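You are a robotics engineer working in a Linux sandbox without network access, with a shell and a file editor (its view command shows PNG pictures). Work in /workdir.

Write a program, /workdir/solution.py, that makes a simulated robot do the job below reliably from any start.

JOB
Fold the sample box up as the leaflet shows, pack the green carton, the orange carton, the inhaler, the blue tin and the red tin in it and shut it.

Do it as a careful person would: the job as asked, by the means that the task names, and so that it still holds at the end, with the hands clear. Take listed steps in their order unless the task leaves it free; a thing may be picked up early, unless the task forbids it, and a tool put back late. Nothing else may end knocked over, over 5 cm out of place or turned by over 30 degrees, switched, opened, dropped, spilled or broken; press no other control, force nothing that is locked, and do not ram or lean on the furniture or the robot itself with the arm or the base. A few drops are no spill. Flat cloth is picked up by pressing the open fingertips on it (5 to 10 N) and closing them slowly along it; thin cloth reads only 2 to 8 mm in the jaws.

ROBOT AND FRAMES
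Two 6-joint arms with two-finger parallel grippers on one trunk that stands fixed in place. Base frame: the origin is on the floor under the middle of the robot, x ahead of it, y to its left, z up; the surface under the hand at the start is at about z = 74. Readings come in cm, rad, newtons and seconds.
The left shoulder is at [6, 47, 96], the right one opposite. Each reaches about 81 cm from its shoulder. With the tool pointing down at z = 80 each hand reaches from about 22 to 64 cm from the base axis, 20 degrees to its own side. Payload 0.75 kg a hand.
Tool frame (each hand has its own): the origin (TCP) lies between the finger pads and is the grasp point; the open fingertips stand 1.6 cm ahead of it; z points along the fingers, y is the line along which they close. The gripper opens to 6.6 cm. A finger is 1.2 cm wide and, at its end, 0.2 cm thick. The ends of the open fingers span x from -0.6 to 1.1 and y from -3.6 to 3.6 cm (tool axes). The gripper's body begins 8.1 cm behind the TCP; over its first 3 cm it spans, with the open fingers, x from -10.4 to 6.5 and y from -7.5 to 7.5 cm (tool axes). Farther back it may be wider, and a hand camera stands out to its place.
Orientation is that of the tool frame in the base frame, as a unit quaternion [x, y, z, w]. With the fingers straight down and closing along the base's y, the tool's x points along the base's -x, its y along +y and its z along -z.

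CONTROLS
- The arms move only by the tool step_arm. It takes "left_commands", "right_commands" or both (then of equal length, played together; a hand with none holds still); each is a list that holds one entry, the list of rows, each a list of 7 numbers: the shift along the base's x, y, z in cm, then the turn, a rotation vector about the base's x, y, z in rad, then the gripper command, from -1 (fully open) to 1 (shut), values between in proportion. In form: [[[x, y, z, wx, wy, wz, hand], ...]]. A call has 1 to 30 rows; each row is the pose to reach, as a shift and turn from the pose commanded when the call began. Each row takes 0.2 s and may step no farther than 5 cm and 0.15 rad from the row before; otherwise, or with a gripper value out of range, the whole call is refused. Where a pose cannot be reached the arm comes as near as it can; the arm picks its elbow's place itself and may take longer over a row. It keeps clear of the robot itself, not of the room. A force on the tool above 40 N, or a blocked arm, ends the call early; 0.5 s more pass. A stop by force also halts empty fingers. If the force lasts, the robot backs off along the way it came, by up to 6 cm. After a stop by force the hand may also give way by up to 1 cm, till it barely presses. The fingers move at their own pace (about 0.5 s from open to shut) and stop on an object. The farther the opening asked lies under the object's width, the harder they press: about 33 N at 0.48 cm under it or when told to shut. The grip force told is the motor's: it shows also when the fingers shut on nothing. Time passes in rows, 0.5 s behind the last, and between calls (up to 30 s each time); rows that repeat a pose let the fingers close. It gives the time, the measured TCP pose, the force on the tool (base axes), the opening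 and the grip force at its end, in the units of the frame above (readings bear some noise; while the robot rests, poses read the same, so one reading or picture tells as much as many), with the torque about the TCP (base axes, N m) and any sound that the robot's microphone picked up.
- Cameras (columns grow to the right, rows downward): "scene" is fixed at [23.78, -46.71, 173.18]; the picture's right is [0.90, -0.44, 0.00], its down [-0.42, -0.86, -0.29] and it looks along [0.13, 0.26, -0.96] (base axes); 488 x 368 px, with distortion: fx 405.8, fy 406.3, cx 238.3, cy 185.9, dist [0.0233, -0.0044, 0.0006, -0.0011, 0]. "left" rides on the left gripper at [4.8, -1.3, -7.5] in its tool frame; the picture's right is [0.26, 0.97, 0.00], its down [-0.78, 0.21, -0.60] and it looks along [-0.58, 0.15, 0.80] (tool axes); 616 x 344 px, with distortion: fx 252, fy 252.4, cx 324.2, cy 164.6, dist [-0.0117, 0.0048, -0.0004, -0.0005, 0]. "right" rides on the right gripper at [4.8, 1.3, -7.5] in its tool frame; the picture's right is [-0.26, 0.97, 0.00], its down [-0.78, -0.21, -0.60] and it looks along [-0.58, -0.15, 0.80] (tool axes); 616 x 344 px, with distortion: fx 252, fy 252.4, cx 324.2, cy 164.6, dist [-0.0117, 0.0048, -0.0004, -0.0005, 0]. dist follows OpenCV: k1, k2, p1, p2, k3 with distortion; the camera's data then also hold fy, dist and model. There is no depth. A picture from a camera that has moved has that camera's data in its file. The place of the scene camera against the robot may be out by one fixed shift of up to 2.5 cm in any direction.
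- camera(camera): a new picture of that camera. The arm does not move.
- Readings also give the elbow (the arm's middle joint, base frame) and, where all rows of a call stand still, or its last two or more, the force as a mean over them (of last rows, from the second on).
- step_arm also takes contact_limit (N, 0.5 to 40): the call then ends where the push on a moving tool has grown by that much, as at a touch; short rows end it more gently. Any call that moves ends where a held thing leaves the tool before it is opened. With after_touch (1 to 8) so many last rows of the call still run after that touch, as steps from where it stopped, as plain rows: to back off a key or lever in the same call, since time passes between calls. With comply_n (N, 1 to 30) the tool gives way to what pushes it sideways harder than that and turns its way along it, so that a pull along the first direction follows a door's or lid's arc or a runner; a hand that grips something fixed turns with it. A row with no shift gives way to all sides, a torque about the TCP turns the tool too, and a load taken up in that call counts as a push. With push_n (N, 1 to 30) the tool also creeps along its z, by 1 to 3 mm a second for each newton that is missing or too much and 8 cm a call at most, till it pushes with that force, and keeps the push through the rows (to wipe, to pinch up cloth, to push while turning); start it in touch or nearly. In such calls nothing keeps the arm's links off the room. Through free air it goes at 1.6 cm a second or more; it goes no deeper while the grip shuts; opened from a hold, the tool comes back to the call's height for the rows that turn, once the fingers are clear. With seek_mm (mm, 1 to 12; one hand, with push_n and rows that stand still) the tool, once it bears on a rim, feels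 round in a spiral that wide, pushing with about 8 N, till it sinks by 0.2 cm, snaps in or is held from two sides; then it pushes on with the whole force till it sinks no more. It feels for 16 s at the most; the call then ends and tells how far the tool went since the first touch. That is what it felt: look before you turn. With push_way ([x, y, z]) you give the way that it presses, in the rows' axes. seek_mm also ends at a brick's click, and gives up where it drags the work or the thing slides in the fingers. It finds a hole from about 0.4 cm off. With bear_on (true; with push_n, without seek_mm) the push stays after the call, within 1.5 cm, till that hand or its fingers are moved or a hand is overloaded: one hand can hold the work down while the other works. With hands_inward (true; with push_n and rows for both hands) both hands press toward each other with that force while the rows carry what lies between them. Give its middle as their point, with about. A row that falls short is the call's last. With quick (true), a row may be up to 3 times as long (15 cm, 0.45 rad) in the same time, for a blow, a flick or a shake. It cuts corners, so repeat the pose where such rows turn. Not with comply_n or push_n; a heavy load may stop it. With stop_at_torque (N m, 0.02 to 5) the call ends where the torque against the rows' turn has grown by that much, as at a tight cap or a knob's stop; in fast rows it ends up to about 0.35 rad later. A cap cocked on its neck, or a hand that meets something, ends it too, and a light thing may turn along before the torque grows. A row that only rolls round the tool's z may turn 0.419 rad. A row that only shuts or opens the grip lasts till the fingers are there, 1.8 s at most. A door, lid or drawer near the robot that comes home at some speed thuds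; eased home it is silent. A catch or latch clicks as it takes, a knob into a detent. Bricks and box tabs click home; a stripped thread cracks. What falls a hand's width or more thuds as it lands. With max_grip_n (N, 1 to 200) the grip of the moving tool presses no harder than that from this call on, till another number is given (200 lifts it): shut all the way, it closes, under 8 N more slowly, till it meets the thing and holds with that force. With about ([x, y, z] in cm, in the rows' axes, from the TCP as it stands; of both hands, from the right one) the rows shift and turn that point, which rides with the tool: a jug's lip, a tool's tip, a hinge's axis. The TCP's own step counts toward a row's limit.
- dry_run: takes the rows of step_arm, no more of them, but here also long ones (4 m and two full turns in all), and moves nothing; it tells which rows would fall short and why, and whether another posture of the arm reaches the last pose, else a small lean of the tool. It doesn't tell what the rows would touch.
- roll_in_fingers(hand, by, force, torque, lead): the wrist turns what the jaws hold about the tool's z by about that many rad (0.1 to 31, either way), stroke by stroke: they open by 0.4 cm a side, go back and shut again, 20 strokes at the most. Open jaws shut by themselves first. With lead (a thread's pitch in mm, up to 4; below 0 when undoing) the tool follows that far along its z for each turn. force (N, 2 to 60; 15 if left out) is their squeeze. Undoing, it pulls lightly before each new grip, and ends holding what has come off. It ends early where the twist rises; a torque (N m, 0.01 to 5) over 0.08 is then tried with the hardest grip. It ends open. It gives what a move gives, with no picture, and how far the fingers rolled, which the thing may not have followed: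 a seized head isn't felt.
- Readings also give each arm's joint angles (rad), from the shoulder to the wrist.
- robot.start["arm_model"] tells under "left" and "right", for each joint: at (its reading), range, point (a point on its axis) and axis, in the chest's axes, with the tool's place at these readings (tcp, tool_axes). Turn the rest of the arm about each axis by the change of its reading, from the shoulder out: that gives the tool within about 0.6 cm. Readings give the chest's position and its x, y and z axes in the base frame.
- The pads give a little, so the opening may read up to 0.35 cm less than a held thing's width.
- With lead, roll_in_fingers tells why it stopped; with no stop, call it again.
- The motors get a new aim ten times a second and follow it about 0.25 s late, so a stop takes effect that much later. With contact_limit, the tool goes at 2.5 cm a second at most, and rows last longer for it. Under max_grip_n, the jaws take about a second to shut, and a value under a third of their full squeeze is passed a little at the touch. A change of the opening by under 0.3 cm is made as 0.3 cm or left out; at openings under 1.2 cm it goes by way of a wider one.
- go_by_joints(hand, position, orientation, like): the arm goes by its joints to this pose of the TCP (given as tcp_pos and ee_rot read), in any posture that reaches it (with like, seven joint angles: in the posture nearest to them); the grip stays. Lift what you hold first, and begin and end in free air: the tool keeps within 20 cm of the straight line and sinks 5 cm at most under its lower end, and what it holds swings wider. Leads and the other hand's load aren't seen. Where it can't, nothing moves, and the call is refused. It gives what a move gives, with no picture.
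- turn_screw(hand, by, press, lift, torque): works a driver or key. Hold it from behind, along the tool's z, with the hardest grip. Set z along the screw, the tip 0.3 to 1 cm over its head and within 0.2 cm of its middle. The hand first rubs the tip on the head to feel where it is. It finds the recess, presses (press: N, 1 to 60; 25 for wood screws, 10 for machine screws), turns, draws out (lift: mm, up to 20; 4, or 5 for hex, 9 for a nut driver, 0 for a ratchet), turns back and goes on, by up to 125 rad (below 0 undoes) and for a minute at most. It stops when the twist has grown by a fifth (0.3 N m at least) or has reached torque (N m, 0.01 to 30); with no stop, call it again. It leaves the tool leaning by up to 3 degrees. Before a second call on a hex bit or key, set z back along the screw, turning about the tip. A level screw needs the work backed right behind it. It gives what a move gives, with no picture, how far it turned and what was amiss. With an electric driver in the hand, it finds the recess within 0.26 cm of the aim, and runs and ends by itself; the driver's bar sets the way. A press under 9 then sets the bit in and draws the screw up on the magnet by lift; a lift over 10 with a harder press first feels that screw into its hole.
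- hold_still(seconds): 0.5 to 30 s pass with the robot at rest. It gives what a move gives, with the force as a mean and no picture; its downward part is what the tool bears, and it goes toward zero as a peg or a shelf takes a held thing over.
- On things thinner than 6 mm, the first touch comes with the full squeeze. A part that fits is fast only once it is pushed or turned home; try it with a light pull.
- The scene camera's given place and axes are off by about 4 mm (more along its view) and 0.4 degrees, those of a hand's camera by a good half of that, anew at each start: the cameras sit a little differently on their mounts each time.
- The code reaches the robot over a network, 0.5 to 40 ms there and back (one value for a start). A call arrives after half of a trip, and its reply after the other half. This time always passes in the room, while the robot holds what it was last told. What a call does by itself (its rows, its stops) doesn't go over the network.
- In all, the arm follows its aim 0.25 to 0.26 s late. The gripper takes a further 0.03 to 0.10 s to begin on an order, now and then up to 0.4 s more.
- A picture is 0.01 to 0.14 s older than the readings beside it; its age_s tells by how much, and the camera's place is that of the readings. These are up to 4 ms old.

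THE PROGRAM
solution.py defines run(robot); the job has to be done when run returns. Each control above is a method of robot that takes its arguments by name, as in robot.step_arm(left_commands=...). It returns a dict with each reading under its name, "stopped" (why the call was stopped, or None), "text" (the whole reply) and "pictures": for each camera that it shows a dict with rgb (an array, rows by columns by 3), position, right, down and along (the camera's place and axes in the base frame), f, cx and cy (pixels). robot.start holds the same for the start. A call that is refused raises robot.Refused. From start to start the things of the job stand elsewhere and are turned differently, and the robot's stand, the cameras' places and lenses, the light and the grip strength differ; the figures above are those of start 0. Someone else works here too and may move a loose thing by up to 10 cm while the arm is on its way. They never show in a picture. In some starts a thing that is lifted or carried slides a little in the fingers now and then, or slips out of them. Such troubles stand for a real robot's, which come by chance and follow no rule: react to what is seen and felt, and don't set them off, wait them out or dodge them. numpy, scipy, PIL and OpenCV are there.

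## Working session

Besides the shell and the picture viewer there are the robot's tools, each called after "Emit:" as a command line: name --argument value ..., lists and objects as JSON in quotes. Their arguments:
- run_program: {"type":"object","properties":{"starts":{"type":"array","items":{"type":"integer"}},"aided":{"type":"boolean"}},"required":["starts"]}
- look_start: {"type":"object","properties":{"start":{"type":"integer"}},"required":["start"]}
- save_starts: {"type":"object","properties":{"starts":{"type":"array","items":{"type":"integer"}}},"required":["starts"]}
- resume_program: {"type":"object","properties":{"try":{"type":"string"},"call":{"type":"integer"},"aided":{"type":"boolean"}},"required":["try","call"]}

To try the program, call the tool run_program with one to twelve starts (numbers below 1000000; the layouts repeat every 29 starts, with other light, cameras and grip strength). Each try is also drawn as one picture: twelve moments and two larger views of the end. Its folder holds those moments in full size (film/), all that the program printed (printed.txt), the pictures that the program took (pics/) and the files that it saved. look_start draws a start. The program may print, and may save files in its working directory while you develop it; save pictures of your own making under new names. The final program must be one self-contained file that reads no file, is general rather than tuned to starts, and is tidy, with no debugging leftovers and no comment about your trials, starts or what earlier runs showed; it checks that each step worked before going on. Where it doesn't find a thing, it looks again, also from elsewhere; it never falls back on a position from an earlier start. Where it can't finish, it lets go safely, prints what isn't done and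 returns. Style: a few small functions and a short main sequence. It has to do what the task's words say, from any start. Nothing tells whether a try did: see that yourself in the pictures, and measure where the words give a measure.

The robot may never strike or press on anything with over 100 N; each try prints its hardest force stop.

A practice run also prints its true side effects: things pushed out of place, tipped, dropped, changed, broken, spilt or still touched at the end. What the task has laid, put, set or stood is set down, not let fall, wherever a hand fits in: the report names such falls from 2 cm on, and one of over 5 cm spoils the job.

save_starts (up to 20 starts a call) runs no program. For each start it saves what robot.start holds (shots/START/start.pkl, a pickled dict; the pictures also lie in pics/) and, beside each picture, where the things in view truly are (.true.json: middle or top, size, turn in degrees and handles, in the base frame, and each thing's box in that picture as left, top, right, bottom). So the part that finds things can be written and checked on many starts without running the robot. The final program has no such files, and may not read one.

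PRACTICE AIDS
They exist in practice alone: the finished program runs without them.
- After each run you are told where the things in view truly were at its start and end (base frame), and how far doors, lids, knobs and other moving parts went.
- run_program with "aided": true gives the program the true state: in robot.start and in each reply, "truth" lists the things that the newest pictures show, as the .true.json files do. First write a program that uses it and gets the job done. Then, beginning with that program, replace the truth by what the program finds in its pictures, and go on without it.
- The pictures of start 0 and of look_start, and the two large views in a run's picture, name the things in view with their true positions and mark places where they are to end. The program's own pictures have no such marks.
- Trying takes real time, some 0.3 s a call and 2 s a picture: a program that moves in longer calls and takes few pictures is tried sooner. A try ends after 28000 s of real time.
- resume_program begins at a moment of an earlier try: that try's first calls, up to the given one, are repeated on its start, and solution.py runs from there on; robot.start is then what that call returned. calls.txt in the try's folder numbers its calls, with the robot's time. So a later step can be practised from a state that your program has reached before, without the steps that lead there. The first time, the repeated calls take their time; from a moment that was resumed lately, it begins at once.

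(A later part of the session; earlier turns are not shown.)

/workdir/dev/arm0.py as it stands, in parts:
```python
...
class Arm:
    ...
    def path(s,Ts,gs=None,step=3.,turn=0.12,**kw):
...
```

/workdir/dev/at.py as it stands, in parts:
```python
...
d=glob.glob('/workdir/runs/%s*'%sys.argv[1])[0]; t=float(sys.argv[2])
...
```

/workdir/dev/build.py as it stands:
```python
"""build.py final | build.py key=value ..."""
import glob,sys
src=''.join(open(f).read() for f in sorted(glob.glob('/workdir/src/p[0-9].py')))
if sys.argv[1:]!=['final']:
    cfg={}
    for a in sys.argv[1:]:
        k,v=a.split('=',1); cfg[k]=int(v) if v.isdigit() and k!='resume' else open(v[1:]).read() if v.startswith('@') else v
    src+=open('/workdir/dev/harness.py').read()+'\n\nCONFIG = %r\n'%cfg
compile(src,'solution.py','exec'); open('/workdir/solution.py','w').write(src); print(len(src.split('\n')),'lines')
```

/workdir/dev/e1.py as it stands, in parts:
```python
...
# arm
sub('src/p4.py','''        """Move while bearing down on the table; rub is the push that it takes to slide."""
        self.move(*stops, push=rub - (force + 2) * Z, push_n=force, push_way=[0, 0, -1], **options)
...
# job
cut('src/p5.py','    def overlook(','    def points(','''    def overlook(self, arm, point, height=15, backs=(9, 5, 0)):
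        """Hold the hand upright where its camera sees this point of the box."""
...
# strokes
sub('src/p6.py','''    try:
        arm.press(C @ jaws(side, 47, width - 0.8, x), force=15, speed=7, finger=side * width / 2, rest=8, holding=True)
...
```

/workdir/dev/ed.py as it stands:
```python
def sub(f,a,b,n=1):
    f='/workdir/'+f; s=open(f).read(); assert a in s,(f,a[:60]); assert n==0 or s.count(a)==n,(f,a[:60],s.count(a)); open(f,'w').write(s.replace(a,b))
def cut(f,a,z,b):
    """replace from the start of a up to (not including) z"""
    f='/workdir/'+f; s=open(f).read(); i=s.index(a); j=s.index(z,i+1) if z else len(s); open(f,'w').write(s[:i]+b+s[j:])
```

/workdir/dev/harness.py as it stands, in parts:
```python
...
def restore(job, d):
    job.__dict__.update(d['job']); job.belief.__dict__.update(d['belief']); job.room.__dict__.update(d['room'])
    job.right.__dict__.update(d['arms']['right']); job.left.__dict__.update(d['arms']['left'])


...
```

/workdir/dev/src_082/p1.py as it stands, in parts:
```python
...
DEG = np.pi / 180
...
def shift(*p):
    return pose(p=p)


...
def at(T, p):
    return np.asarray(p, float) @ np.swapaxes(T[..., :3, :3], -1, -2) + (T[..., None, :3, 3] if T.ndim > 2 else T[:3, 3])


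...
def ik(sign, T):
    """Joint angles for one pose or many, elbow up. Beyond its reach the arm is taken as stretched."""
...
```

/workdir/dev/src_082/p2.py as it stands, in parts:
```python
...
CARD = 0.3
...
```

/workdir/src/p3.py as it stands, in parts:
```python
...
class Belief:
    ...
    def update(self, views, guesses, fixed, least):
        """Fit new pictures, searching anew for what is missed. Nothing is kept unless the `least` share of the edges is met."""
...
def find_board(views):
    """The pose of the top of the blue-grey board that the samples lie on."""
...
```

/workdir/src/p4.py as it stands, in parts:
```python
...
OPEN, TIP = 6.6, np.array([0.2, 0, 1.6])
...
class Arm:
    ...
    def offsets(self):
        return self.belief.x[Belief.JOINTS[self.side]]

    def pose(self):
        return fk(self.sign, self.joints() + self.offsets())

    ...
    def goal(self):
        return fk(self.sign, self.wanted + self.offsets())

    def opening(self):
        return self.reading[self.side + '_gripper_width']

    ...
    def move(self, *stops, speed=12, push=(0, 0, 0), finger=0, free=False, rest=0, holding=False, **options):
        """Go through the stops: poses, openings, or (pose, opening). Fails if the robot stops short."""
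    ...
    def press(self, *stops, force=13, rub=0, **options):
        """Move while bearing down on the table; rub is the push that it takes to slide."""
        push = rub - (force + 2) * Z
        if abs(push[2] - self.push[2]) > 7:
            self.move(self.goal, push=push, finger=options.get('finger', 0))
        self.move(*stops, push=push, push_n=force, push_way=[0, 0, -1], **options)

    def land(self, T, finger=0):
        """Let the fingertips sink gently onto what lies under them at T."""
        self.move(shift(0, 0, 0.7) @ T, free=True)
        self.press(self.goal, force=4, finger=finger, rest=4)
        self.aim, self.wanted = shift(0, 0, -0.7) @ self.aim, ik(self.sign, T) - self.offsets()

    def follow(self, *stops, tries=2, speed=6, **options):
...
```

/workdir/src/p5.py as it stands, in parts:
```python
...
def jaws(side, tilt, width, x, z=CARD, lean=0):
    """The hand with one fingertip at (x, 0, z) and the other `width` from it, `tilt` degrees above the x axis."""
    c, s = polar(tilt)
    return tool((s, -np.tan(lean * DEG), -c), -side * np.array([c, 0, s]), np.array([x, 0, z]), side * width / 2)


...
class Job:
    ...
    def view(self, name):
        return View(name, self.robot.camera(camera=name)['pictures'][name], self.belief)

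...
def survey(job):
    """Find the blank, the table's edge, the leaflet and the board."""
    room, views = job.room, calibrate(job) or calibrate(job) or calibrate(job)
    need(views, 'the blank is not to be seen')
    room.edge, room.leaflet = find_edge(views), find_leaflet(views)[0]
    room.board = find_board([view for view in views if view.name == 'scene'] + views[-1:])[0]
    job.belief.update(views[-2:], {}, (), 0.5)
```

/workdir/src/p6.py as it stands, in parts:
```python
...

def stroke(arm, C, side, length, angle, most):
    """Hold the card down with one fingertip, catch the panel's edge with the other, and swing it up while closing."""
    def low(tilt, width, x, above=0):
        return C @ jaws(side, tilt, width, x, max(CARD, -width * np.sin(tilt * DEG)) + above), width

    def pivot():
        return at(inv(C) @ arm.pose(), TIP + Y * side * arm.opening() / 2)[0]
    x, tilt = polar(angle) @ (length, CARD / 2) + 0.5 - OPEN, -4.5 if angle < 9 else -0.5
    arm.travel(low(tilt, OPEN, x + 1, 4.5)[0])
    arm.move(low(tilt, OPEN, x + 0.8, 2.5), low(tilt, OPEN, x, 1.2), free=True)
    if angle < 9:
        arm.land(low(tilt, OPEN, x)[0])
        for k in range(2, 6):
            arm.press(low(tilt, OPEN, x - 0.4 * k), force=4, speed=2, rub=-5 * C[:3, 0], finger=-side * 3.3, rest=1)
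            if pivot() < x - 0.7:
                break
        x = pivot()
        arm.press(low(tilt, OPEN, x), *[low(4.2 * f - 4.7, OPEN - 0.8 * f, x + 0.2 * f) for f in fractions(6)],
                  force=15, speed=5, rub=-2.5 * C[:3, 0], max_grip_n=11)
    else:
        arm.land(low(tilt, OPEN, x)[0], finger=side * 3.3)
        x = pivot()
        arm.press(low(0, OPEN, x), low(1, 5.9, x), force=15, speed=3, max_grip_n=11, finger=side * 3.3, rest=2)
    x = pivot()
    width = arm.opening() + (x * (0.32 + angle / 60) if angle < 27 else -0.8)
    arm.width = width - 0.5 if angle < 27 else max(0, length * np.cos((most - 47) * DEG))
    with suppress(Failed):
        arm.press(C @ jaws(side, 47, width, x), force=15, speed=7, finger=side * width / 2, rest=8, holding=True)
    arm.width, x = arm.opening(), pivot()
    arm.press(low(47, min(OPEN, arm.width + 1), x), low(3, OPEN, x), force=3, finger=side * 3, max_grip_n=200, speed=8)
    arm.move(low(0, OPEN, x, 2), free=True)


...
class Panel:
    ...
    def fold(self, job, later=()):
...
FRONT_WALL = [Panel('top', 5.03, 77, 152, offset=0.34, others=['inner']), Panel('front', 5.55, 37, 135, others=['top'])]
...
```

```bash
cd /workdir/dev; python - <<'E'
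from ed import *
sub('src/p5.py',"find_board([view for view in views if view.name == 'scene'] + views[-1:])[0]","find_board(views)[0]")
E
cd ..; grep -n "look 3[5-9]\|look 4[0-2]" runs/082_start2/log.txt | cut -c1-200; cat dev/at.py; python dev/at.py 082_start2 378; cd dev; python cl.py 082_start2 376 420 top; python cl.py 082_start9 398 430 top
```

```text
38:look 360.0 (42.4 -32.4 0.6) off (0.8 0.1 0.0) FS=79 FFE=66 FBE=69(+3) NS=76 NFE=71 NBE=66 | 0.85
40:look 372.6 (42.0 -32.4 0.1) off (0.7 0.1 0.1) FS=79 FFE=66 FBE=69(+4) NS=80 NFE=71 NBE=66 | 0.86
42:look 395.8 (41.9 -33.4 0.8) off (0.8 0.0 -0.4) top=5(+3) inner=3(-5) FS=79 FFE=66 FBE=69(+3) NS=80 NFE=71 NBE=66 | 0.86
45:look 416.8 (41.7 -34.6 1.3) off (0.8 0.0 0.2) top=6(+11)* inner=12(-15)* FS=79 FFE=66 FBE=69(+4) NS=80 NFE=71 NBE=65 | 0.86
import sys,glob
d=glob.glob('/workdir/runs/%s*'%sys.argv[1])[0]; t=float(sys.argv[2])
L=[l.split() for l in open(d+'/calls.txt')]; c=[l for l in L if abs(float(l[1])-t)<0.11 and l[3]=='camera']
print(d.split('/')[-1],c[-3:])
082_start2 []
377.6 r travel n18  (0.1 0.0 4.9) (6.7 0.0 4.4) w6.56 g0 F(1 -2 3) [41.3 -32.5 0.0 t0] front=-1 FS=79 FFE=66 FBE=69 NS=80 NFE=71 NBE=66 
378.5 r stroke n2  (-0.6 0.1 1.7) (6.0 0.1 1.2) w6.56 g0 F(0 -1 3) [41.3 -32.5 0.0 t0]  
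379.2 r land n1  (-0.7 -0.0 1.2) (5.9 0.0 0.7) w6.56 g0 F(-4 6 3) [41.3 -32.5 0.0 t0]  
380.8 r press n5 push=4 (-0.8 0.3 0.5) (5.6 0.3 -0.0) w6.50 g0 F(-2 3 9) [41.3 -32.5 0.0 t0]  
382.1 r press n4 push=4 (-1.2 0.4 0.6) (5.3 0.4 0.1) w6.59 g1 F(11 -8 6) [41.3 -32.5 0.0 t0]  
383.2 r press n3 push=4 (-1.3 0.1 0.6) (5.3 0.1 0.0) w6.59 g1 F(12 -9 8) [41.2 -32.6 0.6 t0]  
384.3 r press n3 push=4 (-1.2 0.3 0.6) (5.4 0.3 0.0) w6.59 g1 F(13 -8 6) [41.2 -32.9 0.6 t0]  
385.2 r press n2  (-1.2 0.2 0.6) (5.3 0.3 0.1) w6.59 g1 F(8 -4 17) [41.2 -32.9 0.6 t0]  
387.3 r press n8 push=15 max_=11 (-0.9 0.3 0.3) (5.2 0.3 0.2) w6.11 g6 F(9 -6 16) [41.2 -32.9 0.6 t0] top=2 inner=1 
390.8 r press n15 push=15 (-0.5 0.1 0.4) (2.9 0.1 4.0) w4.96 g0 F(1 -1 17) [41.2 -33.1 0.6 t0] top=5 inner=3 
393.1 r press n9 push=3 max_=200 (-0.4 0.1 0.3) (6.0 -0.0 0.6) w6.37 g0 F(-4 7 2) [41.1 -33.5 1.1 t0]  
393.9 r stroke n1  (0.1 -0.5 3.1) (6.5 -0.6 3.1) w6.37 g0 F(-0 -1 -5) [41.1 -33.5 1.1 t0]  
395.8 r travel n7  (-1.8 8.7 13.4) (4.6 8.5 13.4) w6.37 g0 F(6 -7 -3) [41.1 -33.5 1.1 t0]  
398.8 r travel n7  (0.3 -0.1 5.0) (6.6 -0.2 4.5) w6.37 g0 F(1 -1 3) [41.1 -33.5 1.1 t0]  
399.7 r stroke n2  (-0.6 -0.2 1.8) (5.7 -0.2 1.2) w6.37 g0 F(1 -1 3) [41.1 -33.5 1.1 t0]  
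400.4 r land n1  (-0.7 0.0 1.1) (5.6 -0.0 0.6) w6.37 g0 F(-2 2 2) [41.1 -33.5 1.1 t0]  
402.4 r press n5 push=4 (-0.9 0.1 0.5) (5.6 0.1 -0.0) w6.50 g0 F(0 0 14) [41.1 -33.5 1.1 t0]  
403.6 r press n3 push=4 (-1.3 0.3 0.6) (5.3 0.2 0.1) w6.59 g0 F(10 -7 4) [41.1 -33.5 1.1 t0]  
404.7 r press n3 push=4 (-1.4 0.3 0.6) (5.2 0.3 0.0) w6.59 g0 F(11 -6 8) [41.1 -33.5 1.1 t0]  
405.6 r press n2 push=4 (-1.3 0.3 0.5) (5.2 0.4 0.0) w6.59 g0 F(12 -7 6) [41.1 -33.7 1.1 t0]  
406.5 r press n2  (-1.3 0.3 0.5) (5.2 0.4 0.1) w6.59 g0 F(10 -6 16) [41.1 -33.7 1.1 t0]  
409.1 r press n8 push=15 max_=11 (-0.9 0.3 0.3) (5.2 0.3 0.2) w6.14 g7 F(6 -3 16) [41.1 -33.7 1.1 t0] top=6 inner=4 
411.4 r press n15 push=15 (0.1 0.2 0.5) (3.5 0.3 4.1) w4.93 g2 F(1 -2 1) [41.1 -34.3 1.1 t0] top=23 inner=33 NBE=65 STOP
414.0 r press n8 push=3 max_=200 (-0.1 0.3 0.3) (6.5 0.3 0.6) w6.56 g0 F(-6 6 3) [40.9 -34.7 1.1 t0] top=6 inner=12 
414.8 r stroke n1  (0.5 -0.4 3.3) (7.1 -0.4 3.2) w6.56 g0 F(0 0 -5) [40.9 -34.7 1.1 t0]  
416.8 r travel n7  (-1.8 9.0 13.3) (4.8 9.0 13.3) w6.56 g0 F(6 -7 -2) [40.9 -34.7 1.1 t0]  
419.8 r travel n7  (-0.1 0.0 4.8) (6.5 0.1 4.7) w6.56 g0 F(2 -1 2) [40.9 -34.7 1.1 t0]  
398.2 r press n2 push=4 (-1.6 0.5 0.6) (5.0 0.6 0.1) w6.59 g0 F(12 -8 8) [40.0 -26.2 9.2 t0] top=1 inner=1 FS=80 FFE=64 FBE=71 FW=1 NS=76 NFE=71 NBE=64 NW=1 
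399.1 r press n2  (-1.6 0.5 0.7) (5.0 0.5 0.2) w6.59 g1 F(9 -6 13) [40.0 -26.2 9.2 t0]  
406.1 r press n8 push=15 max_=11 (-1.3 0.5 0.4) (5.0 0.6 0.2) w6.26 g11 F(9 -6 16) [40.0 -26.3 9.2 t0] top=2 
408.6 r press n15 push=15 (-0.6 0.5 0.5) (2.9 0.4 4.2) w5.15 g0 F(0 1 3) [40.0 -26.6 9.2 t0] top=15 STOP
410.8 r press n8 push=3 max_=200 (-0.8 0.4 0.5) (5.7 0.4 0.7) w6.59 g0 F(-6 7 2) [39.9 -27.0 9.2 t0]  
411.5 r stroke n1  (-0.3 -0.1 3.4) (6.3 -0.1 3.3) w6.59 g0 F(0 0 -5) [39.9 -27.0 9.2 t0]  
413.5 r travel n7  (-2.1 9.2 13.4) (4.5 9.2 13.5) w6.59 g0 F(7 -8 -0) [39.9 -27.0 9.2 t0]  
416.7 r travel n7  (-0.4 0.0 4.8) (6.1 0.1 4.7) w6.59 g0 F(0 -1 3) [39.9 -27.0 9.2 t0]  
417.6 r stroke n2  (-1.2 0.3 1.5) (5.4 0.3 1.5) w6.59 g0 F(1 -2 3) [39.9 -27.0 9.2 t0]  
418.4 r land n1  (-1.2 0.3 1.0) (5.4 0.4 0.9) w6.59 g0 F(1 -0 3) [39.9 -27.0 9.2 t0]  
419.9 r press n5 push=4 (-1.3 0.4 0.4) (5.3 0.5 0.3) w6.59 g0 F(1 0 11) [39.9 -27.0 9.2 t0]  
420.9 r press n2  (-1.3 0.4 0.4) (5.3 0.5 0.3) w6.59 g0 F(-1 1 19) [39.9 -27.0 9.2 t0]  
422.4 r press n5 push=15 max_=11 (-1.2 0.4 0.4) (4.8 0.5 0.5) w6.05 g6 F(5 -5 16) [39.9 -27.0 9.2 t0]  
426.0 r press n15 push=15 (-0.4 0.3 0.6) (2.9 0.3 4.2) w4.93 g4 F(3 1 18) [39.9 -27.3 9.7 t0] top=51 inner=13 FBE=70 
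428.4 r press n9 push=3 max_=200 (-0.4 0.3 0.4) (6.0 0.4 0.7) w6.37 g0 F(-5 7 4) [39.8 -27.5 9.7 t0] top=24 inner=1 
429.1 r stroke n1  (0.1 -0.0 2.9) (6.5 0.0 2.9) w6.41 g0 F(0 1 -5) [39.8 -27.6 9.7 t0]  
```

```bash
cd /workdir; python dev/at.py 082_start2 395.8; python dev/at.py 082_start2 372.6; python - <<'E'
import sys; sys.path.insert(0,'dev')
from ed import *
sub('src/p6.py',"""    x = pivot()
    width = arm.opening() + (x * (0.32 + angle / 60) if angle < 27 else -0.8)
    arm.width = width - 0.5 if angle < 27 else max(0, length * np.cos((most - 47) * DEG))
    with suppress(Failed):
        arm.press(C @ jaws(side, 47, width, x), force=15, speed=7, finger=side * width / 2, rest=8, holding=True)
""","""    x = pivot()
    width = arm.opening() + (x * (0.32 + angle / 60) if angle < 27 else -0.8)
    arm.width = width - VAR.get('over', 0.5) if angle < 27 else max(0, length * np.cos((most - 47) * DEG))
    with suppress(Failed):
        arm.press(C @ jaws(side, 47, width, x), force=VAR.get('force', 15), speed=7, finger=side * width / 2, rest=8, holding=True,
                  max_grip_n=VAR.get('grip', 11) if angle < 27 else 11)
""")
sub('src/p6.py',"def stroke(","VAR = {}\n\n\ndef stroke(")
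sub('dev/harness.py',"job.left.__dict__.update(d['arms']['left'])","job.left.__dict__.update(d['arms']['left'])")
E
cat > dev/pv.txt <<'E'
VAR.update(grip=7)
FRONT_WALL[0].goal = 26
FRONT_WALL[0].fold(job)
E
python dev/build.py resume=082_start2 first=9 patch=@dev/pv.txt
```

```text
082_start2 [['250', '395.8', 's', 'camera'], ['251', '395.8', 's', 'camera'], ['252', '395.9', 's', 'camera']]
082_start2 [['234', '372.6', 's', 'camera'], ['235', '372.7', 's', 'camera']]
1878 lines
```

Emit:
resume_program --try "082_start2" --call 252 --aided true

```text
start 2: the program ran to its end; ended at 434 s after 30 calls; force stops 1, the hardest at 51 N; side effects: none; picture: runs/083_start2/film.png
truly, at the start (base frame, cm): sample box middle [36.0, -31.3, 74.1], turned 177.0 degrees; green carton middle [44.7, -4.5, 75.8], turned -159.0 degrees; sample box inside top [36.0, -31.5, 74.3], turned 177.0 degrees; orange carton middle [42.4, 1.7, 75.8], turned -159.0 degrees; inhaler middle [39.6, 7.9, 75.8], turned -159.0 degrees; blue tin middle [41.1, 15.7, 75.8], turned -159.0 degrees; red tin middle [34.1, 13.1, 75.8], turned -159.0 degrees; sample board middle [40.9, 5.6, 74.4], turned -159.0 degrees; sample box inner wall middle [36.8, -16.2, 74.1], turned to 0.0 degrees (shut 90.0, open 0.0); sample box wall top middle [36.6, -18.9, 74.1], turned to -0.0 degrees (shut 90.0, open 0.0); sample box right front ear middle [24.9, -21.0, 74.1], turned to -0.0 degrees (shut 90.0, open 0.0); sample box front wall middle [36.5, -21.7, 74.1], turned to -0.0 degrees (shut 90.0, open 0.0); sample box right side middle [24.4, -30.8, 74.1], turned to 0.0 degrees (shut 90.0, open 0.0); sample box left front ear middle [48.1, -22.1, 74.1], turned to -0.0 degrees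 (shut 90.0, open 0.0); sample box left side middle [47.6, -31.9, 74.1], turned to 0.0 degrees (shut 90.0, open 0.0); sample box right back ear middle [24.0, -40.3, 74.1], turned to 0.0 degrees (shut 90.0, open 0.0)
truly, at the end (base frame, cm): sample box middle [40.9, -35.4, 74.2], turned -178.0 degrees; green carton middle [44.7, -4.5, 75.8], turned -159.0 degrees; sample box inside top [40.9, -35.6, 74.3], turned -178.0 degrees; orange carton middle [42.4, 1.7, 75.8], turned -159.0 degrees; inhaler middle [39.6, 7.9, 75.8], turned -159.0 degrees; red tin middle [34.1, 13.1, 75.8], turned -159.0 degrees; sample box right front ear middle [33.8, -27.8, 77.1], turned to 70.6 degrees (shut 90.0, open 0.0); sample box inner wall middle [40.5, -20.6, 75.6], turned to 5.3 degrees (shut 90.0, open 0.0); sample box wall top middle [40.6, -23.0, 74.3], turned to 23.5 degrees (shut 90.0, open 0.0); sample box front wall middle [40.6, -25.8, 74.2], turned to -0.1 degrees (shut 90.0, open 0.0); sample box right side middle [31.3, -35.7, 76.6], turned to 79.8 degrees (shut 90.0, open 0.0); sample box left front ear middle [47.7, -27.2, 77.1], turned to 65.4 degrees (shut 90.0, open 0.0); sample box right back ear middle [34.0, -43.6, 77.0], turned to 65.3 degrees (shut 90.0, open 0.0); sample board middle [40.9, 5.6, 74.4], turned -159.0 degrees; sample box left side middle [50.5, -35.1, 76.6], turned to 78.6 degrees (shut 90.0, open 0.0); sample box back wall middle [41.2, -45.0, 74.1], turned to 0.0 degrees (shut 90.0, open 0.0)
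truly, parts that move: sample box inner wall turns from 90 (shut) to 0 (open) degrees: 0 at the start, 0 to 17.2 on the way, 5.3 at the end; sample box wall top turns from 90 (shut) to 0 (open) degrees: -0 at the start, -0 to 49.5 on the way, 23.5 at the end; sample box right front ear turns from 90 (shut) to 0 (open) degrees: -0 at the start, -23 to 125.8 on the way, 70.6 at the end; sample box front wall turns from 90 (shut) to 0 (open) degrees: -0 at the start, -0.9 to 2.1 on the way, -0.1 at the end; sample box right side turns from 90 (shut) to 0 (open) degrees: 0 at the start, 0 to 145.1 on the way, 79.8 at the end; sample box left front ear turns from 90 (shut) to 0 (open) degrees: -0 at the start, -32.2 to 118.5 on the way, 65.4 at the end; sample box left side turns from 90 (shut) to 0 (open) degrees: 0 at the start, 0 to 147.8 on the way, 78.6 at the end; sample box right back ear turns from 90 (shut) to 0 (open) degrees: 0 at the start, -23 to 117.5 on the way, 65.3 at the end
```

```bash
cd /workdir/dev; cat ../runs/083_start2/log.txt | cut -c1-170; python cl.py 083_start2 395 440 top | grep press
```

```text
resumed 082_start2 0.4 395.8 395.9 9
> stroke side -1 len 5.0 from 6
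   ! 410.5 row 12 (right hand): the held thing left the tool < move press stroke
look 415.8 (41.8 -34.5 1.1) off (0.8 0.1 -0.0) top=14(+5) inner=5(-7) FS=79 FFE=66 FBE=69(+4) NS=80 NFE=71 NBE=65 | 0.87
> stroke side -1 len 5.0 from 16
look 433.6 (41.7 -35.3 1.6) off (0.8 0.1 -0.2) top=24(+5) inner=5(-5) FS=79 FFE=65 FBE=68(+3) NS=80 NFE=71 NBE=65 | 0.84
DONE 434
cpu 3 mem 133
401.1 r press n5 push=4 (-0.9 0.2 0.6) (5.6 0.3 0.1) w6.46 g0 F(1 -1 13) [41.1 -33.5 1.1 t0]  
402.2 r press n3 push=4 (-1.2 0.4 0.6) (5.3 0.4 0.0) w6.59 g0 F(11 -8 4) [41.1 -33.5 1.1 t0]  
403.3 r press n3 push=4 (-1.3 0.4 0.6) (5.3 0.4 0.1) w6.59 g0 F(11 -7 8) [41.1 -33.5 1.1 t0]  
404.2 r press n2 push=4 (-1.3 0.5 0.6) (5.3 0.5 0.0) w6.59 g0 F(13 -8 6) [41.1 -33.8 1.1 t0]  
405.1 r press n2  (-1.3 0.5 0.5) (5.3 0.6 0.0) w6.59 g0 F(8 -5 15) [41.1 -33.8 1.1 t0]  
407.7 r press n8 push=15 max_=11 (-0.9 0.5 0.3) (5.2 0.5 0.2) w6.14 g7 F(9 -6 16) [41.1 -33.8 1.1 t0] top=6 inner=4 
410.5 r press n15 push=15 max_=7 (0.1 0.4 0.6) (3.5 0.4 4.2) w4.96 g2 F(-1 1 4) [41.1 -34.4 1.1 t0] top=40 inner=16 NBE=65 STOP
413.1 r press n8 push=3 max_=200 (-0.2 0.5 0.5) (6.4 0.5 0.7) w6.59 g0 F(-4 6 2) [41.0 -34.6 1.1 t0] top=14 inner=5 
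422.0 r press n5 push=4 (-0.9 0.4 0.3) (5.7 0.4 0.2) w6.59 g0 F(-0 2 12) [41.1 -34.6 1.1 t0]  
422.9 r press n2  (-0.9 0.3 0.3) (5.6 0.4 0.2) w6.59 g0 F(-3 4 22) [41.1 -34.6 1.1 t0]  
424.4 r press n5 push=15 max_=11 (-1.0 0.4 0.3) (5.0 0.4 0.4) w5.98 g1 F(3 -3 17) [41.1 -34.6 1.1 t0]  
427.9 r press n15 push=15 max_=7 (-0.0 0.2 0.5) (3.3 0.2 4.0) w4.77 g4 F(4 -2 18) [41.0 -35.1 1.7 t0] top=50 inner=17 FFE=65 
428.8 r press n2  (0.0 0.2 0.5) (3.3 0.2 4.0) w4.77 g4 F(2 1 8) [41.0 -35.1 1.7 t0] FBE=68 
431.0 r press n8 push=3 max_=200 (0.1 0.3 0.4) (6.5 0.3 0.7) w6.43 g0 F(-5 7 2) [40.9 -35.4 1.7 t0] top=24 inner=5 
```

```bash
cd /workdir; python - <<'E'
import sys; sys.path.insert(0,'dev')
from ed import *
sub('src/p6.py',"""    width = arm.opening() + (x * (0.32 + angle / 60) if angle < 27 else -0.8)
""","""    width = arm.opening() + (x * (0.32 + angle / 60) if angle < 27 else -0.8)
    if 'less' in VAR and angle < 27:
        width = arm.opening() - VAR['less'] - angle * VAR.get('per', 0.012)
""")
E
cat > dev/pv.txt <<'E'
VAR.update(grip=7,less=0.25,over=0.4)
FRONT_WALL[0].goal = 40
FRONT_WALL[0].fold(job)
E
python dev/build.py resume=082_start2 first=9 patch=@dev/pv.txt
```

```text
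1880 lines
```

Emit:
resume_program --try "082_start2" --call 252 --aided true

```text
start 2: the program ran to its end; ended at 467 s after 58 calls; force stops 2, the hardest at 45 N; side effects: none; picture: runs/084_start2/film.png
truly, at the start (base frame, cm): sample box middle [36.0, -31.3, 74.1], turned 177.0 degrees; green carton middle [44.7, -4.5, 75.8], turned -159.0 degrees; sample box inside top [36.0, -31.5, 74.3], turned 177.0 degrees; orange carton middle [42.4, 1.7, 75.8], turned -159.0 degrees; inhaler middle [39.6, 7.9, 75.8], turned -159.0 degrees; blue tin middle [41.1, 15.7, 75.8], turned -159.0 degrees; red tin middle [34.1, 13.1, 75.8], turned -159.0 degrees; sample board middle [40.9, 5.6, 74.4], turned -159.0 degrees; sample box inner wall middle [36.8, -16.2, 74.1], turned to 0.0 degrees (shut 90.0, open 0.0); sample box wall top middle [36.6, -18.9, 74.1], turned to -0.0 degrees (shut 90.0, open 0.0); sample box right front ear middle [24.9, -21.0, 74.1], turned to -0.0 degrees (shut 90.0, open 0.0); sample box front wall middle [36.5, -21.7, 74.1], turned to -0.0 degrees (shut 90.0, open 0.0); sample box right side middle [24.4, -30.8, 74.1], turned to 0.0 degrees (shut 90.0, open 0.0); sample box left front ear middle [48.1, -22.1, 74.1], turned to -0.0 degrees (shut 90.0, open 0.0); sample box left side middle [47.6, -31.9, 74.1], turned to 0.0 degrees (shut 90.0, open 0.0); sample box right back ear middle [24.0, -40.3, 74.1], turned to 0.0 degrees (shut 90.0, open 0.0)
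truly, at the end (base frame, cm): sample box middle [40.1, -36.7, 74.2], turned -178.0 degrees; green carton middle [44.7, -4.5, 75.8], turned -159.0 degrees; sample box inside top [40.1, -36.9, 74.3], turned -178.0 degrees; orange carton middle [42.4, 1.7, 75.8], turned -159.0 degrees; inhaler middle [39.6, 7.9, 75.8], turned -159.0 degrees; blue tin middle [41.1, 15.7, 75.8], turned -159.0 degrees; red tin middle [34.1, 13.1, 75.8], turned -159.0 degrees; sample box inner wall middle [39.6, -23.6, 77.1], turned to 7.5 degrees (shut 90.0, open 0.0); sample box wall top middle [39.6, -24.5, 74.5], turned to 64.2 degrees (shut 90.0, open 0.0); sample box right front ear middle [32.9, -29.2, 77.1], turned to 71.0 degrees (shut 90.0, open 0.0); sample box front wall middle [39.7, -27.1, 74.2], turned to -0.6 degrees (shut 90.0, open 0.0); sample box left front ear middle [46.8, -28.5, 77.1], turned to 66.1 degrees (shut 90.0, open 0.0); sample box right side middle [30.5, -37.1, 76.6], turned to 79.5 degrees (shut 90.0, open 0.0); sample box left side middle [49.7, -36.4, 76.6], turned to 78.8 degrees (shut 90.0, open 0.0); sample box right back ear middle [33.3, -45.0, 77.0], turned to 65.2 degrees (shut 90.0, open 0.0); sample box left back ear middle [47.5, -44.3, 77.1], turned to 68.4 degrees (shut 90.0, open 0.0)
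truly, parts that move: sample box inner wall turns from 90 (shut) to 0 (open) degrees: 0 at the start, 0 to 19.7 on the way, 7.5 at the end; sample box wall top turns from 90 (shut) to 0 (open) degrees: -0 at the start, -0 to 120.6 on the way, 64.2 at the end; sample box right front ear turns from 90 (shut) to 0 (open) degrees: -0 at the start, -0 to 79.4 on the way, 71 at the end; sample box front wall turns from 90 (shut) to 0 (open) degrees: -0 at the start, -0.6 to 0.2 on the way, -0.6 at the end; sample box right side turns from 90 (shut) to 0 (open) degrees: 0 at the start, 0 to 79.9 on the way, 79.5 at the end; sample box left front ear turns from 90 (shut) to 0 (open) degrees: -0 at the start, -0 to 79.5 on the way, 66.1 at the end; sample box left side turns from 90 (shut) to 0 (open) degrees: 0 at the start, 0 to 78.8 on the way, 78.8 at the end; sample box right back ear turns from 90 (shut) to 0 (open) degrees: 0 at the start, 0 to 65.6 on the way, 65.2 at the end
```

```bash
cd /workdir/dev; cat ../runs/084_start2/log.txt | cut -c1-100; python cl.py 084_start2 395 500 top | grep "push=15\|push=3"
```

```text
resumed 082_start2 0.4 395.8 395.9 9
> stroke side -1 len 5.0 from 6
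   ! 409.5 row 10 (right hand): the held thing left the tool < move press stroke
look 414.3 (41.7 -34.1 1.3) off (0.8 0.1 0.2) top=18(+4) inner=4(-5) FS=79 FFE=66 FBE=69(+4) NS=80 N
> stroke side -1 len 5.0 from 22
   ! 425.4 row 10 (right hand): the force at 40 N  < move press stroke
look 430.1 (41.4 -35.3 1.8) off (0.8 0.0 0.1) top=24 inner=6 FS=79 FFE=66 FBE=69 NS=80 NFE=71 NBE=65
> stroke side -1 len 5.0 from 30
look 448.9 (41.1 -36.5 2.8) off (0.7 0.1 -0.1) top=26(+3) inner=6(-3) FS=79 FFE=65 FBE=68 NS=80 NFE=
> stroke side -1 len 5.0 from 33
   ! 463.4 row 3 (right hand): the force at 45 N  < move press stroke
  FAILED in stroke a move was stopped
look 466.6 (40.9 -36.6 2.0) off (0.8 0.0 -0.3) top=64(+5) inner=8(-5) FS=79 FFE=66 FBE=68 NS=80 NFE=
DONE 467
cpu 5 mem 142
407.2 r press n8 push=15 max_=11 (-0.8 0.4 0.4) (5.3 0.5 0.2) w6.08 g7 F(8 -6 18) [41.1 -33.7 1.1 t0] top=6 inner=4 
409.5 r press n15 push=15 max_=7 (-0.5 0.4 0.5) (3.2 0.4 4.3) w5.25 g0 F(2 -2 0) [41.1 -33.7 1.1 t0] top=45 inner=18 STOP
411.6 r press n8 push=3 max_=200 (-0.5 0.4 0.4) (5.9 0.4 0.7) w6.40 g0 F(-5 7 2) [40.9 -34.2 1.1 t0] top=18 inner=4 
423.0 r press n5 push=15 max_=11 (-1.1 0.4 0.3) (4.9 0.4 0.4) w5.95 g1 F(3 -4 17) [40.9 -34.2 1.1 t0] inner=5 
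425.4 r press n15 push=15 max_=7 (0.0 0.1 0.5) (3.4 0.2 4.1) w4.93 g0 F(1 -2 1) [40.9 -35.1 1.7 t0] top=48 inner=14 NBE=65 STOP
427.5 r press n8 push=3 max_=200 (-0.0 0.3 0.5) (6.3 0.3 0.7) w6.34 g0 F(-5 6 3) [40.6 -35.4 1.7 t0] top=24 inner=6 
439.2 r press n5 push=15 max_=11 (-1.4 0.4 0.3) (4.6 0.4 0.4) w5.95 g0 F(2 -4 17) [40.6 -35.4 1.7 t0]  
442.8 r press n15 push=15 max_=11 (0.0 0.4 0.6) (2.8 0.4 3.5) w4.06 g11 F(1 1 18) [40.6 -36.4 2.3 t0] top=59 inner=20 FFE=65 FBE=68 NFE=70 
446.3 r press n8 push=3 max_=200 (-0.1 0.2 0.6) (6.5 0.1 0.9) w6.59 g0 F(-4 7 2) [40.4 -36.6 2.9 t0] top=26 inner=6 
457.5 r press n5 push=15 max_=11 (-1.6 0.4 0.3) (4.4 0.3 0.4) w5.92 g0 F(3 -5 18) [40.4 -36.6 2.9 t0] top=27 
461.0 r press n15 push=15 max_=11 (-0.4 0.6 0.6) (-0.2 0.6 0.8) w0.26 g16 F(-2 0 12) [40.3 -36.5 2.9 t0] top=121 inner=15 FFE=80 NFE=79 
463.4 r press n8 push=3 max_=200 (-0.3 0.6 0.5) (1.2 0.6 2.1) w2.18 g1 F(-0 -1 5) [40.6 -36.5 2.3 t0] top=98 inner=11 FFE=66 NFE=71 STOP
```

```bash
cd /workdir; python - <<'E'
import sys; sys.path.insert(0,'dev')
from ed import *
sub('src/p4.py',"""        self.aim, self.wanted = shift(0, 0, -0.7) @ self.aim, ik(self.sign, T) - self.offsets()
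""",'''        self.sunk(0.7)

    def sunk(self, depth):
        """Take note that pressing has led the tool so much deeper."""
        self.aim, self.wanted = shift(0, 0, -depth) @ self.aim, ik(self.sign, shift(0, 0, -depth) @ self.goal) - self.offsets()
''')
sub('src/p6.py',"""    def pivot():
        return at(inv(C) @ arm.pose(), TIP + Y * side * arm.opening() / 2)[0]
""","""    def pivot(axis=0):
        return at(inv(C) @ arm.pose(), TIP + Y * side * arm.opening() / 2)[axis]
""")
sub('src/p6.py',"force=VAR.get('force', 15), speed=7,","force=VAR.get('force', 15), speed=VAR.get('speed', 7),")
sub('src/p6.py',"""    arm.width, x = arm.opening(), pivot()
    arm.press(low(47, min(OPEN, arm.width + 1), x), low(3, OPEN, x), force=3, finger=side * 3, max_grip_n=200, speed=8)
    arm.move(low(0, OPEN, x, 2), free=True)
""","""    arm.sunk(arm.goal[2, 3] - arm.pose()[2, 3])
    arm.width, x, z = arm.opening(), pivot(), pivot(2) - CARD
    arm.press(low(47, min(OPEN, arm.width + 1), x, z), low(3, OPEN, x, z), force=3, finger=side * 3, max_grip_n=200, speed=8)
    arm.move(low(0, OPEN, x, z + 2), free=True)
""")
E
cat > dev/pv.txt <<'E'
VAR.update(grip=7,less=0.25,over=0.4,speed=3)
FRONT_WALL[0].goal = 40
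FRONT_WALL[0].fold(job)
E
python dev/build.py resume=082_start2 first=9 patch=@dev/pv.txt
```

```text
1885 lines
```

Emit:
resume_program --try "082_start2" --call 252 --aided true

```text
start 2: the program ran to its end; ended at 457 s after 45 calls; force stops 0; side effects: none; picture: runs/085_start2/film.png
truly, at the start (base frame, cm): sample box middle [36.0, -31.3, 74.1], turned 177.0 degrees; green carton middle [44.7, -4.5, 75.8], turned -159.0 degrees; sample box inside top [36.0, -31.5, 74.3], turned 177.0 degrees; orange carton middle [42.4, 1.7, 75.8], turned -159.0 degrees; inhaler middle [39.6, 7.9, 75.8], turned -159.0 degrees; blue tin middle [41.1, 15.7, 75.8], turned -159.0 degrees; red tin middle [34.1, 13.1, 75.8], turned -159.0 degrees; sample board middle [40.9, 5.6, 74.4], turned -159.0 degrees; sample box inner wall middle [36.8, -16.2, 74.1], turned to 0.0 degrees (shut 90.0, open 0.0); sample box wall top middle [36.6, -18.9, 74.1], turned to -0.0 degrees (shut 90.0, open 0.0); sample box right front ear middle [24.9, -21.0, 74.1], turned to -0.0 degrees (shut 90.0, open 0.0); sample box front wall middle [36.5, -21.7, 74.1], turned to -0.0 degrees (shut 90.0, open 0.0); sample box right side middle [24.4, -30.8, 74.1], turned to 0.0 degrees (shut 90.0, open 0.0); sample box left front ear middle [48.1, -22.1, 74.1], turned to -0.0 degrees (shut 90.0, open 0.0); sample box left side middle [47.6, -31.9, 74.1], turned to 0.0 degrees (shut 90.0, open 0.0); sample box right back ear middle [24.0, -40.3, 74.1], turned to 0.0 degrees (shut 90.0, open 0.0)
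truly, at the end (base frame, cm): sample box middle [40.3, -35.7, 74.2], turned -178.0 degrees; green carton middle [44.7, -4.5, 75.8], turned -159.0 degrees; sample box inside top [40.3, -35.8, 74.3], turned -178.0 degrees; orange carton middle [42.4, 1.7, 75.8], turned -159.0 degrees; inhaler middle [39.6, 7.9, 75.8], turned -159.0 degrees; red tin middle [34.1, 13.1, 75.8], turned -159.0 degrees; sample box right front ear middle [33.1, -28.2, 77.1], turned to 71.2 degrees (shut 90.0, open 0.0); sample box inner wall middle [39.8, -22.5, 77.1], turned to 8.0 degrees (shut 90.0, open 0.0); sample box wall top middle [39.8, -23.5, 74.5], turned to 63.5 degrees (shut 90.0, open 0.0); sample box front wall middle [39.9, -26.0, 74.2], turned to -0.0 degrees (shut 90.0, open 0.0); sample box right side middle [30.7, -36.0, 76.6], turned to 79.7 degrees (shut 90.0, open 0.0); sample box left front ear middle [47.0, -27.4, 77.1], turned to 66.4 degrees (shut 90.0, open 0.0); sample box right back ear middle [33.5, -43.9, 77.0], turned to 65.4 degrees (shut 90.0, open 0.0); sample box left side middle [49.9, -35.3, 76.6], turned to 79.2 degrees (shut 90.0, open 0.0); sample board middle [40.9, 5.6, 74.4], turned -159.0 degrees; sample box back wall middle [40.7, -45.3, 74.2], turned to 0.0 degrees (shut 90.0, open 0.0)
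truly, parts that move: sample box inner wall turns from 90 (shut) to 0 (open) degrees: 0 at the start, 0 to 19.3 on the way, 8 at the end; sample box wall top turns from 90 (shut) to 0 (open) degrees: -0 at the start, -0 to 118.1 on the way, 63.5 at the end; sample box right front ear turns from 90 (shut) to 0 (open) degrees: -0 at the start, -0 to 76.4 on the way, 71.2 at the end; sample box front wall turns from 90 (shut) to 0 (open) degrees: -0 at the start, -0.2 to -0 on the way, -0 at the end; sample box right side turns from 90 (shut) to 0 (open) degrees: 0 at the start, 0 to 79.9 on the way, 79.7 at the end; sample box left front ear turns from 90 (shut) to 0 (open) degrees: -0 at the start, -0 to 76.4 on the way, 66.4 at the end; sample box left side turns from 90 (shut) to 0 (open) degrees: 0 at the start, 0 to 79.2 on the way, 79.2 at the end; sample box right back ear turns from 90 (shut) to 0 (open) degrees: 0 at the start, 0 to 65.6 on the way, 65.4 at the end
```

```bash
cd /workdir/dev; cat ../runs/085_start2/log.txt | cut -c1-100; python cl.py 085_start2 405 500 top | grep -v "push=4\|travel\|land"
```

```text
resumed 082_start2 0.4 395.8 395.9 9
> stroke side -1 len 5.0 from 6
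   ! 413.0 row 18 (right hand): the held thing left the tool < move press stroke
look 417.7 (41.6 -34.5 1.4) off (0.7 0.1 -0.3) top=18(+9)* inner=6(-11)* FS=79 FFE=66 FBE=69(+3) NS=
> stroke side -1 len 5.0 from 22
look 437.2 (41.4 -34.9 1.7) off (0.7 0.1 -0.0) top=31(+10)* inner=7(-11)* FS=79 FFE=66 FBE=69(+4) NS
> stroke side -1 len 5.0 from 38
look 457.3 (41.1 -35.6 2.1) off (0.8 0.1 -0.2) top=64(+9)* inner=8(-9)* FS=79 FFE=66 FBE=69(+4) NS=8
DONE 457
cpu 4 mem 134
406.6 r press n2  (-1.7 0.5 0.5) (4.9 0.5 0.1) w6.59 g0 F(8 -4 15) [41.0 -33.9 1.1 t0]  
409.0 r press n9 push=15 max_=11 (-1.2 0.6 0.3) (4.8 0.7 0.1) w6.05 g6 F(9 -5 17) [41.1 -33.9 1.1 t0] top=6 inner=4 
413.0 r press n22 push=15 max_=7 (-0.6 0.5 0.5) (3.0 0.5 4.3) w5.25 g0 F(0 1 -0) [41.1 -34.2 1.1 t0] top=18 inner=6 STOP
415.1 r press n8 push=3 max_=200 (-0.8 0.3 0.4) (5.7 0.2 0.6) w6.50 g0 F(-5 6 2) [40.9 -34.6 1.7 t0]  
415.8 r stroke n1  (-0.2 -0.3 3.2) (6.3 -0.4 3.2) w6.50 g0 F(0 0 -4) [40.9 -34.6 1.7 t0]  
421.7 r stroke n2  (-1.3 0.3 1.4) (5.2 0.3 1.4) w6.50 g0 F(1 -1 4) [40.9 -34.6 1.7 t0]  
424.8 r press n2  (-1.5 0.5 0.3) (5.1 0.5 0.2) w6.53 g0 F(0 1 20) [40.9 -34.6 1.7 t0]  
426.3 r press n5 push=15 max_=11 (-1.5 0.4 0.3) (4.5 0.4 0.4) w5.95 g0 F(4 -4 17) [40.9 -34.6 1.7 t0]  
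431.2 r press n22 push=15 max_=7 (-1.4 0.3 0.5) (2.0 0.4 4.1) w4.93 g1 F(1 -3 17) [40.9 -34.6 1.7 t0] top=61 inner=19 
432.4 r press n2  (-1.4 0.4 0.6) (2.0 0.4 4.1) w4.90 g1 F(2 2 4) [40.9 -34.6 1.7 t0]  
434.5 r press n8 push=3 max_=200 (-1.2 0.5 0.4) (5.1 0.5 0.7) w6.37 g0 F(-4 6 3) [40.7 -35.0 1.7 t0] top=31 inner=7 
435.3 r stroke n1  (-1.0 -0.1 3.0) (5.4 -0.1 3.1) w6.37 g0 F(-0 -0 -6) [40.7 -35.0 1.7 t0]  
441.1 r stroke n2  (-1.9 0.2 1.5) (4.5 0.3 1.5) w6.37 g0 F(1 -1 3) [40.7 -35.0 1.7 t0]  
444.3 r press n2  (-2.2 0.4 0.3) (4.3 0.4 0.2) w6.43 g2 F(0 -0 20) [40.7 -35.0 1.7 t0]  
446.2 r press n5 push=15 max_=11 (-2.1 0.4 0.3) (3.8 0.5 0.4) w5.92 g0 F(1 -1 20) [40.7 -35.0 1.7 t0]  
451.1 r press n22 push=15 max_=11 (-0.8 0.4 0.5) (-0.5 0.4 0.7) w0.35 g12 F(-4 6 16) [40.4 -35.5 1.7 t0] top=115 inner=17 FFE=76 NFE=76 NBE=65 
452.5 r press n2  (-0.7 0.4 0.5) (-0.3 0.4 0.8) w0.45 g4 F(1 0 1) [40.3 -35.2 1.7 t0] top=118 inner=12 
454.6 r press n8 push=3 max_=200 (-0.9 0.2 0.8) (5.7 0.2 1.1) w6.59 g0 F(-5 7 2) [40.3 -35.7 2.3 t0] top=64 inner=8 FFE=66 NFE=71 
455.4 r stroke n1  (-0.4 -0.3 3.5) (6.2 -0.3 3.6) w6.59 g0 F(0 -1 -5) [40.3 -35.7 2.3 t0]  
```

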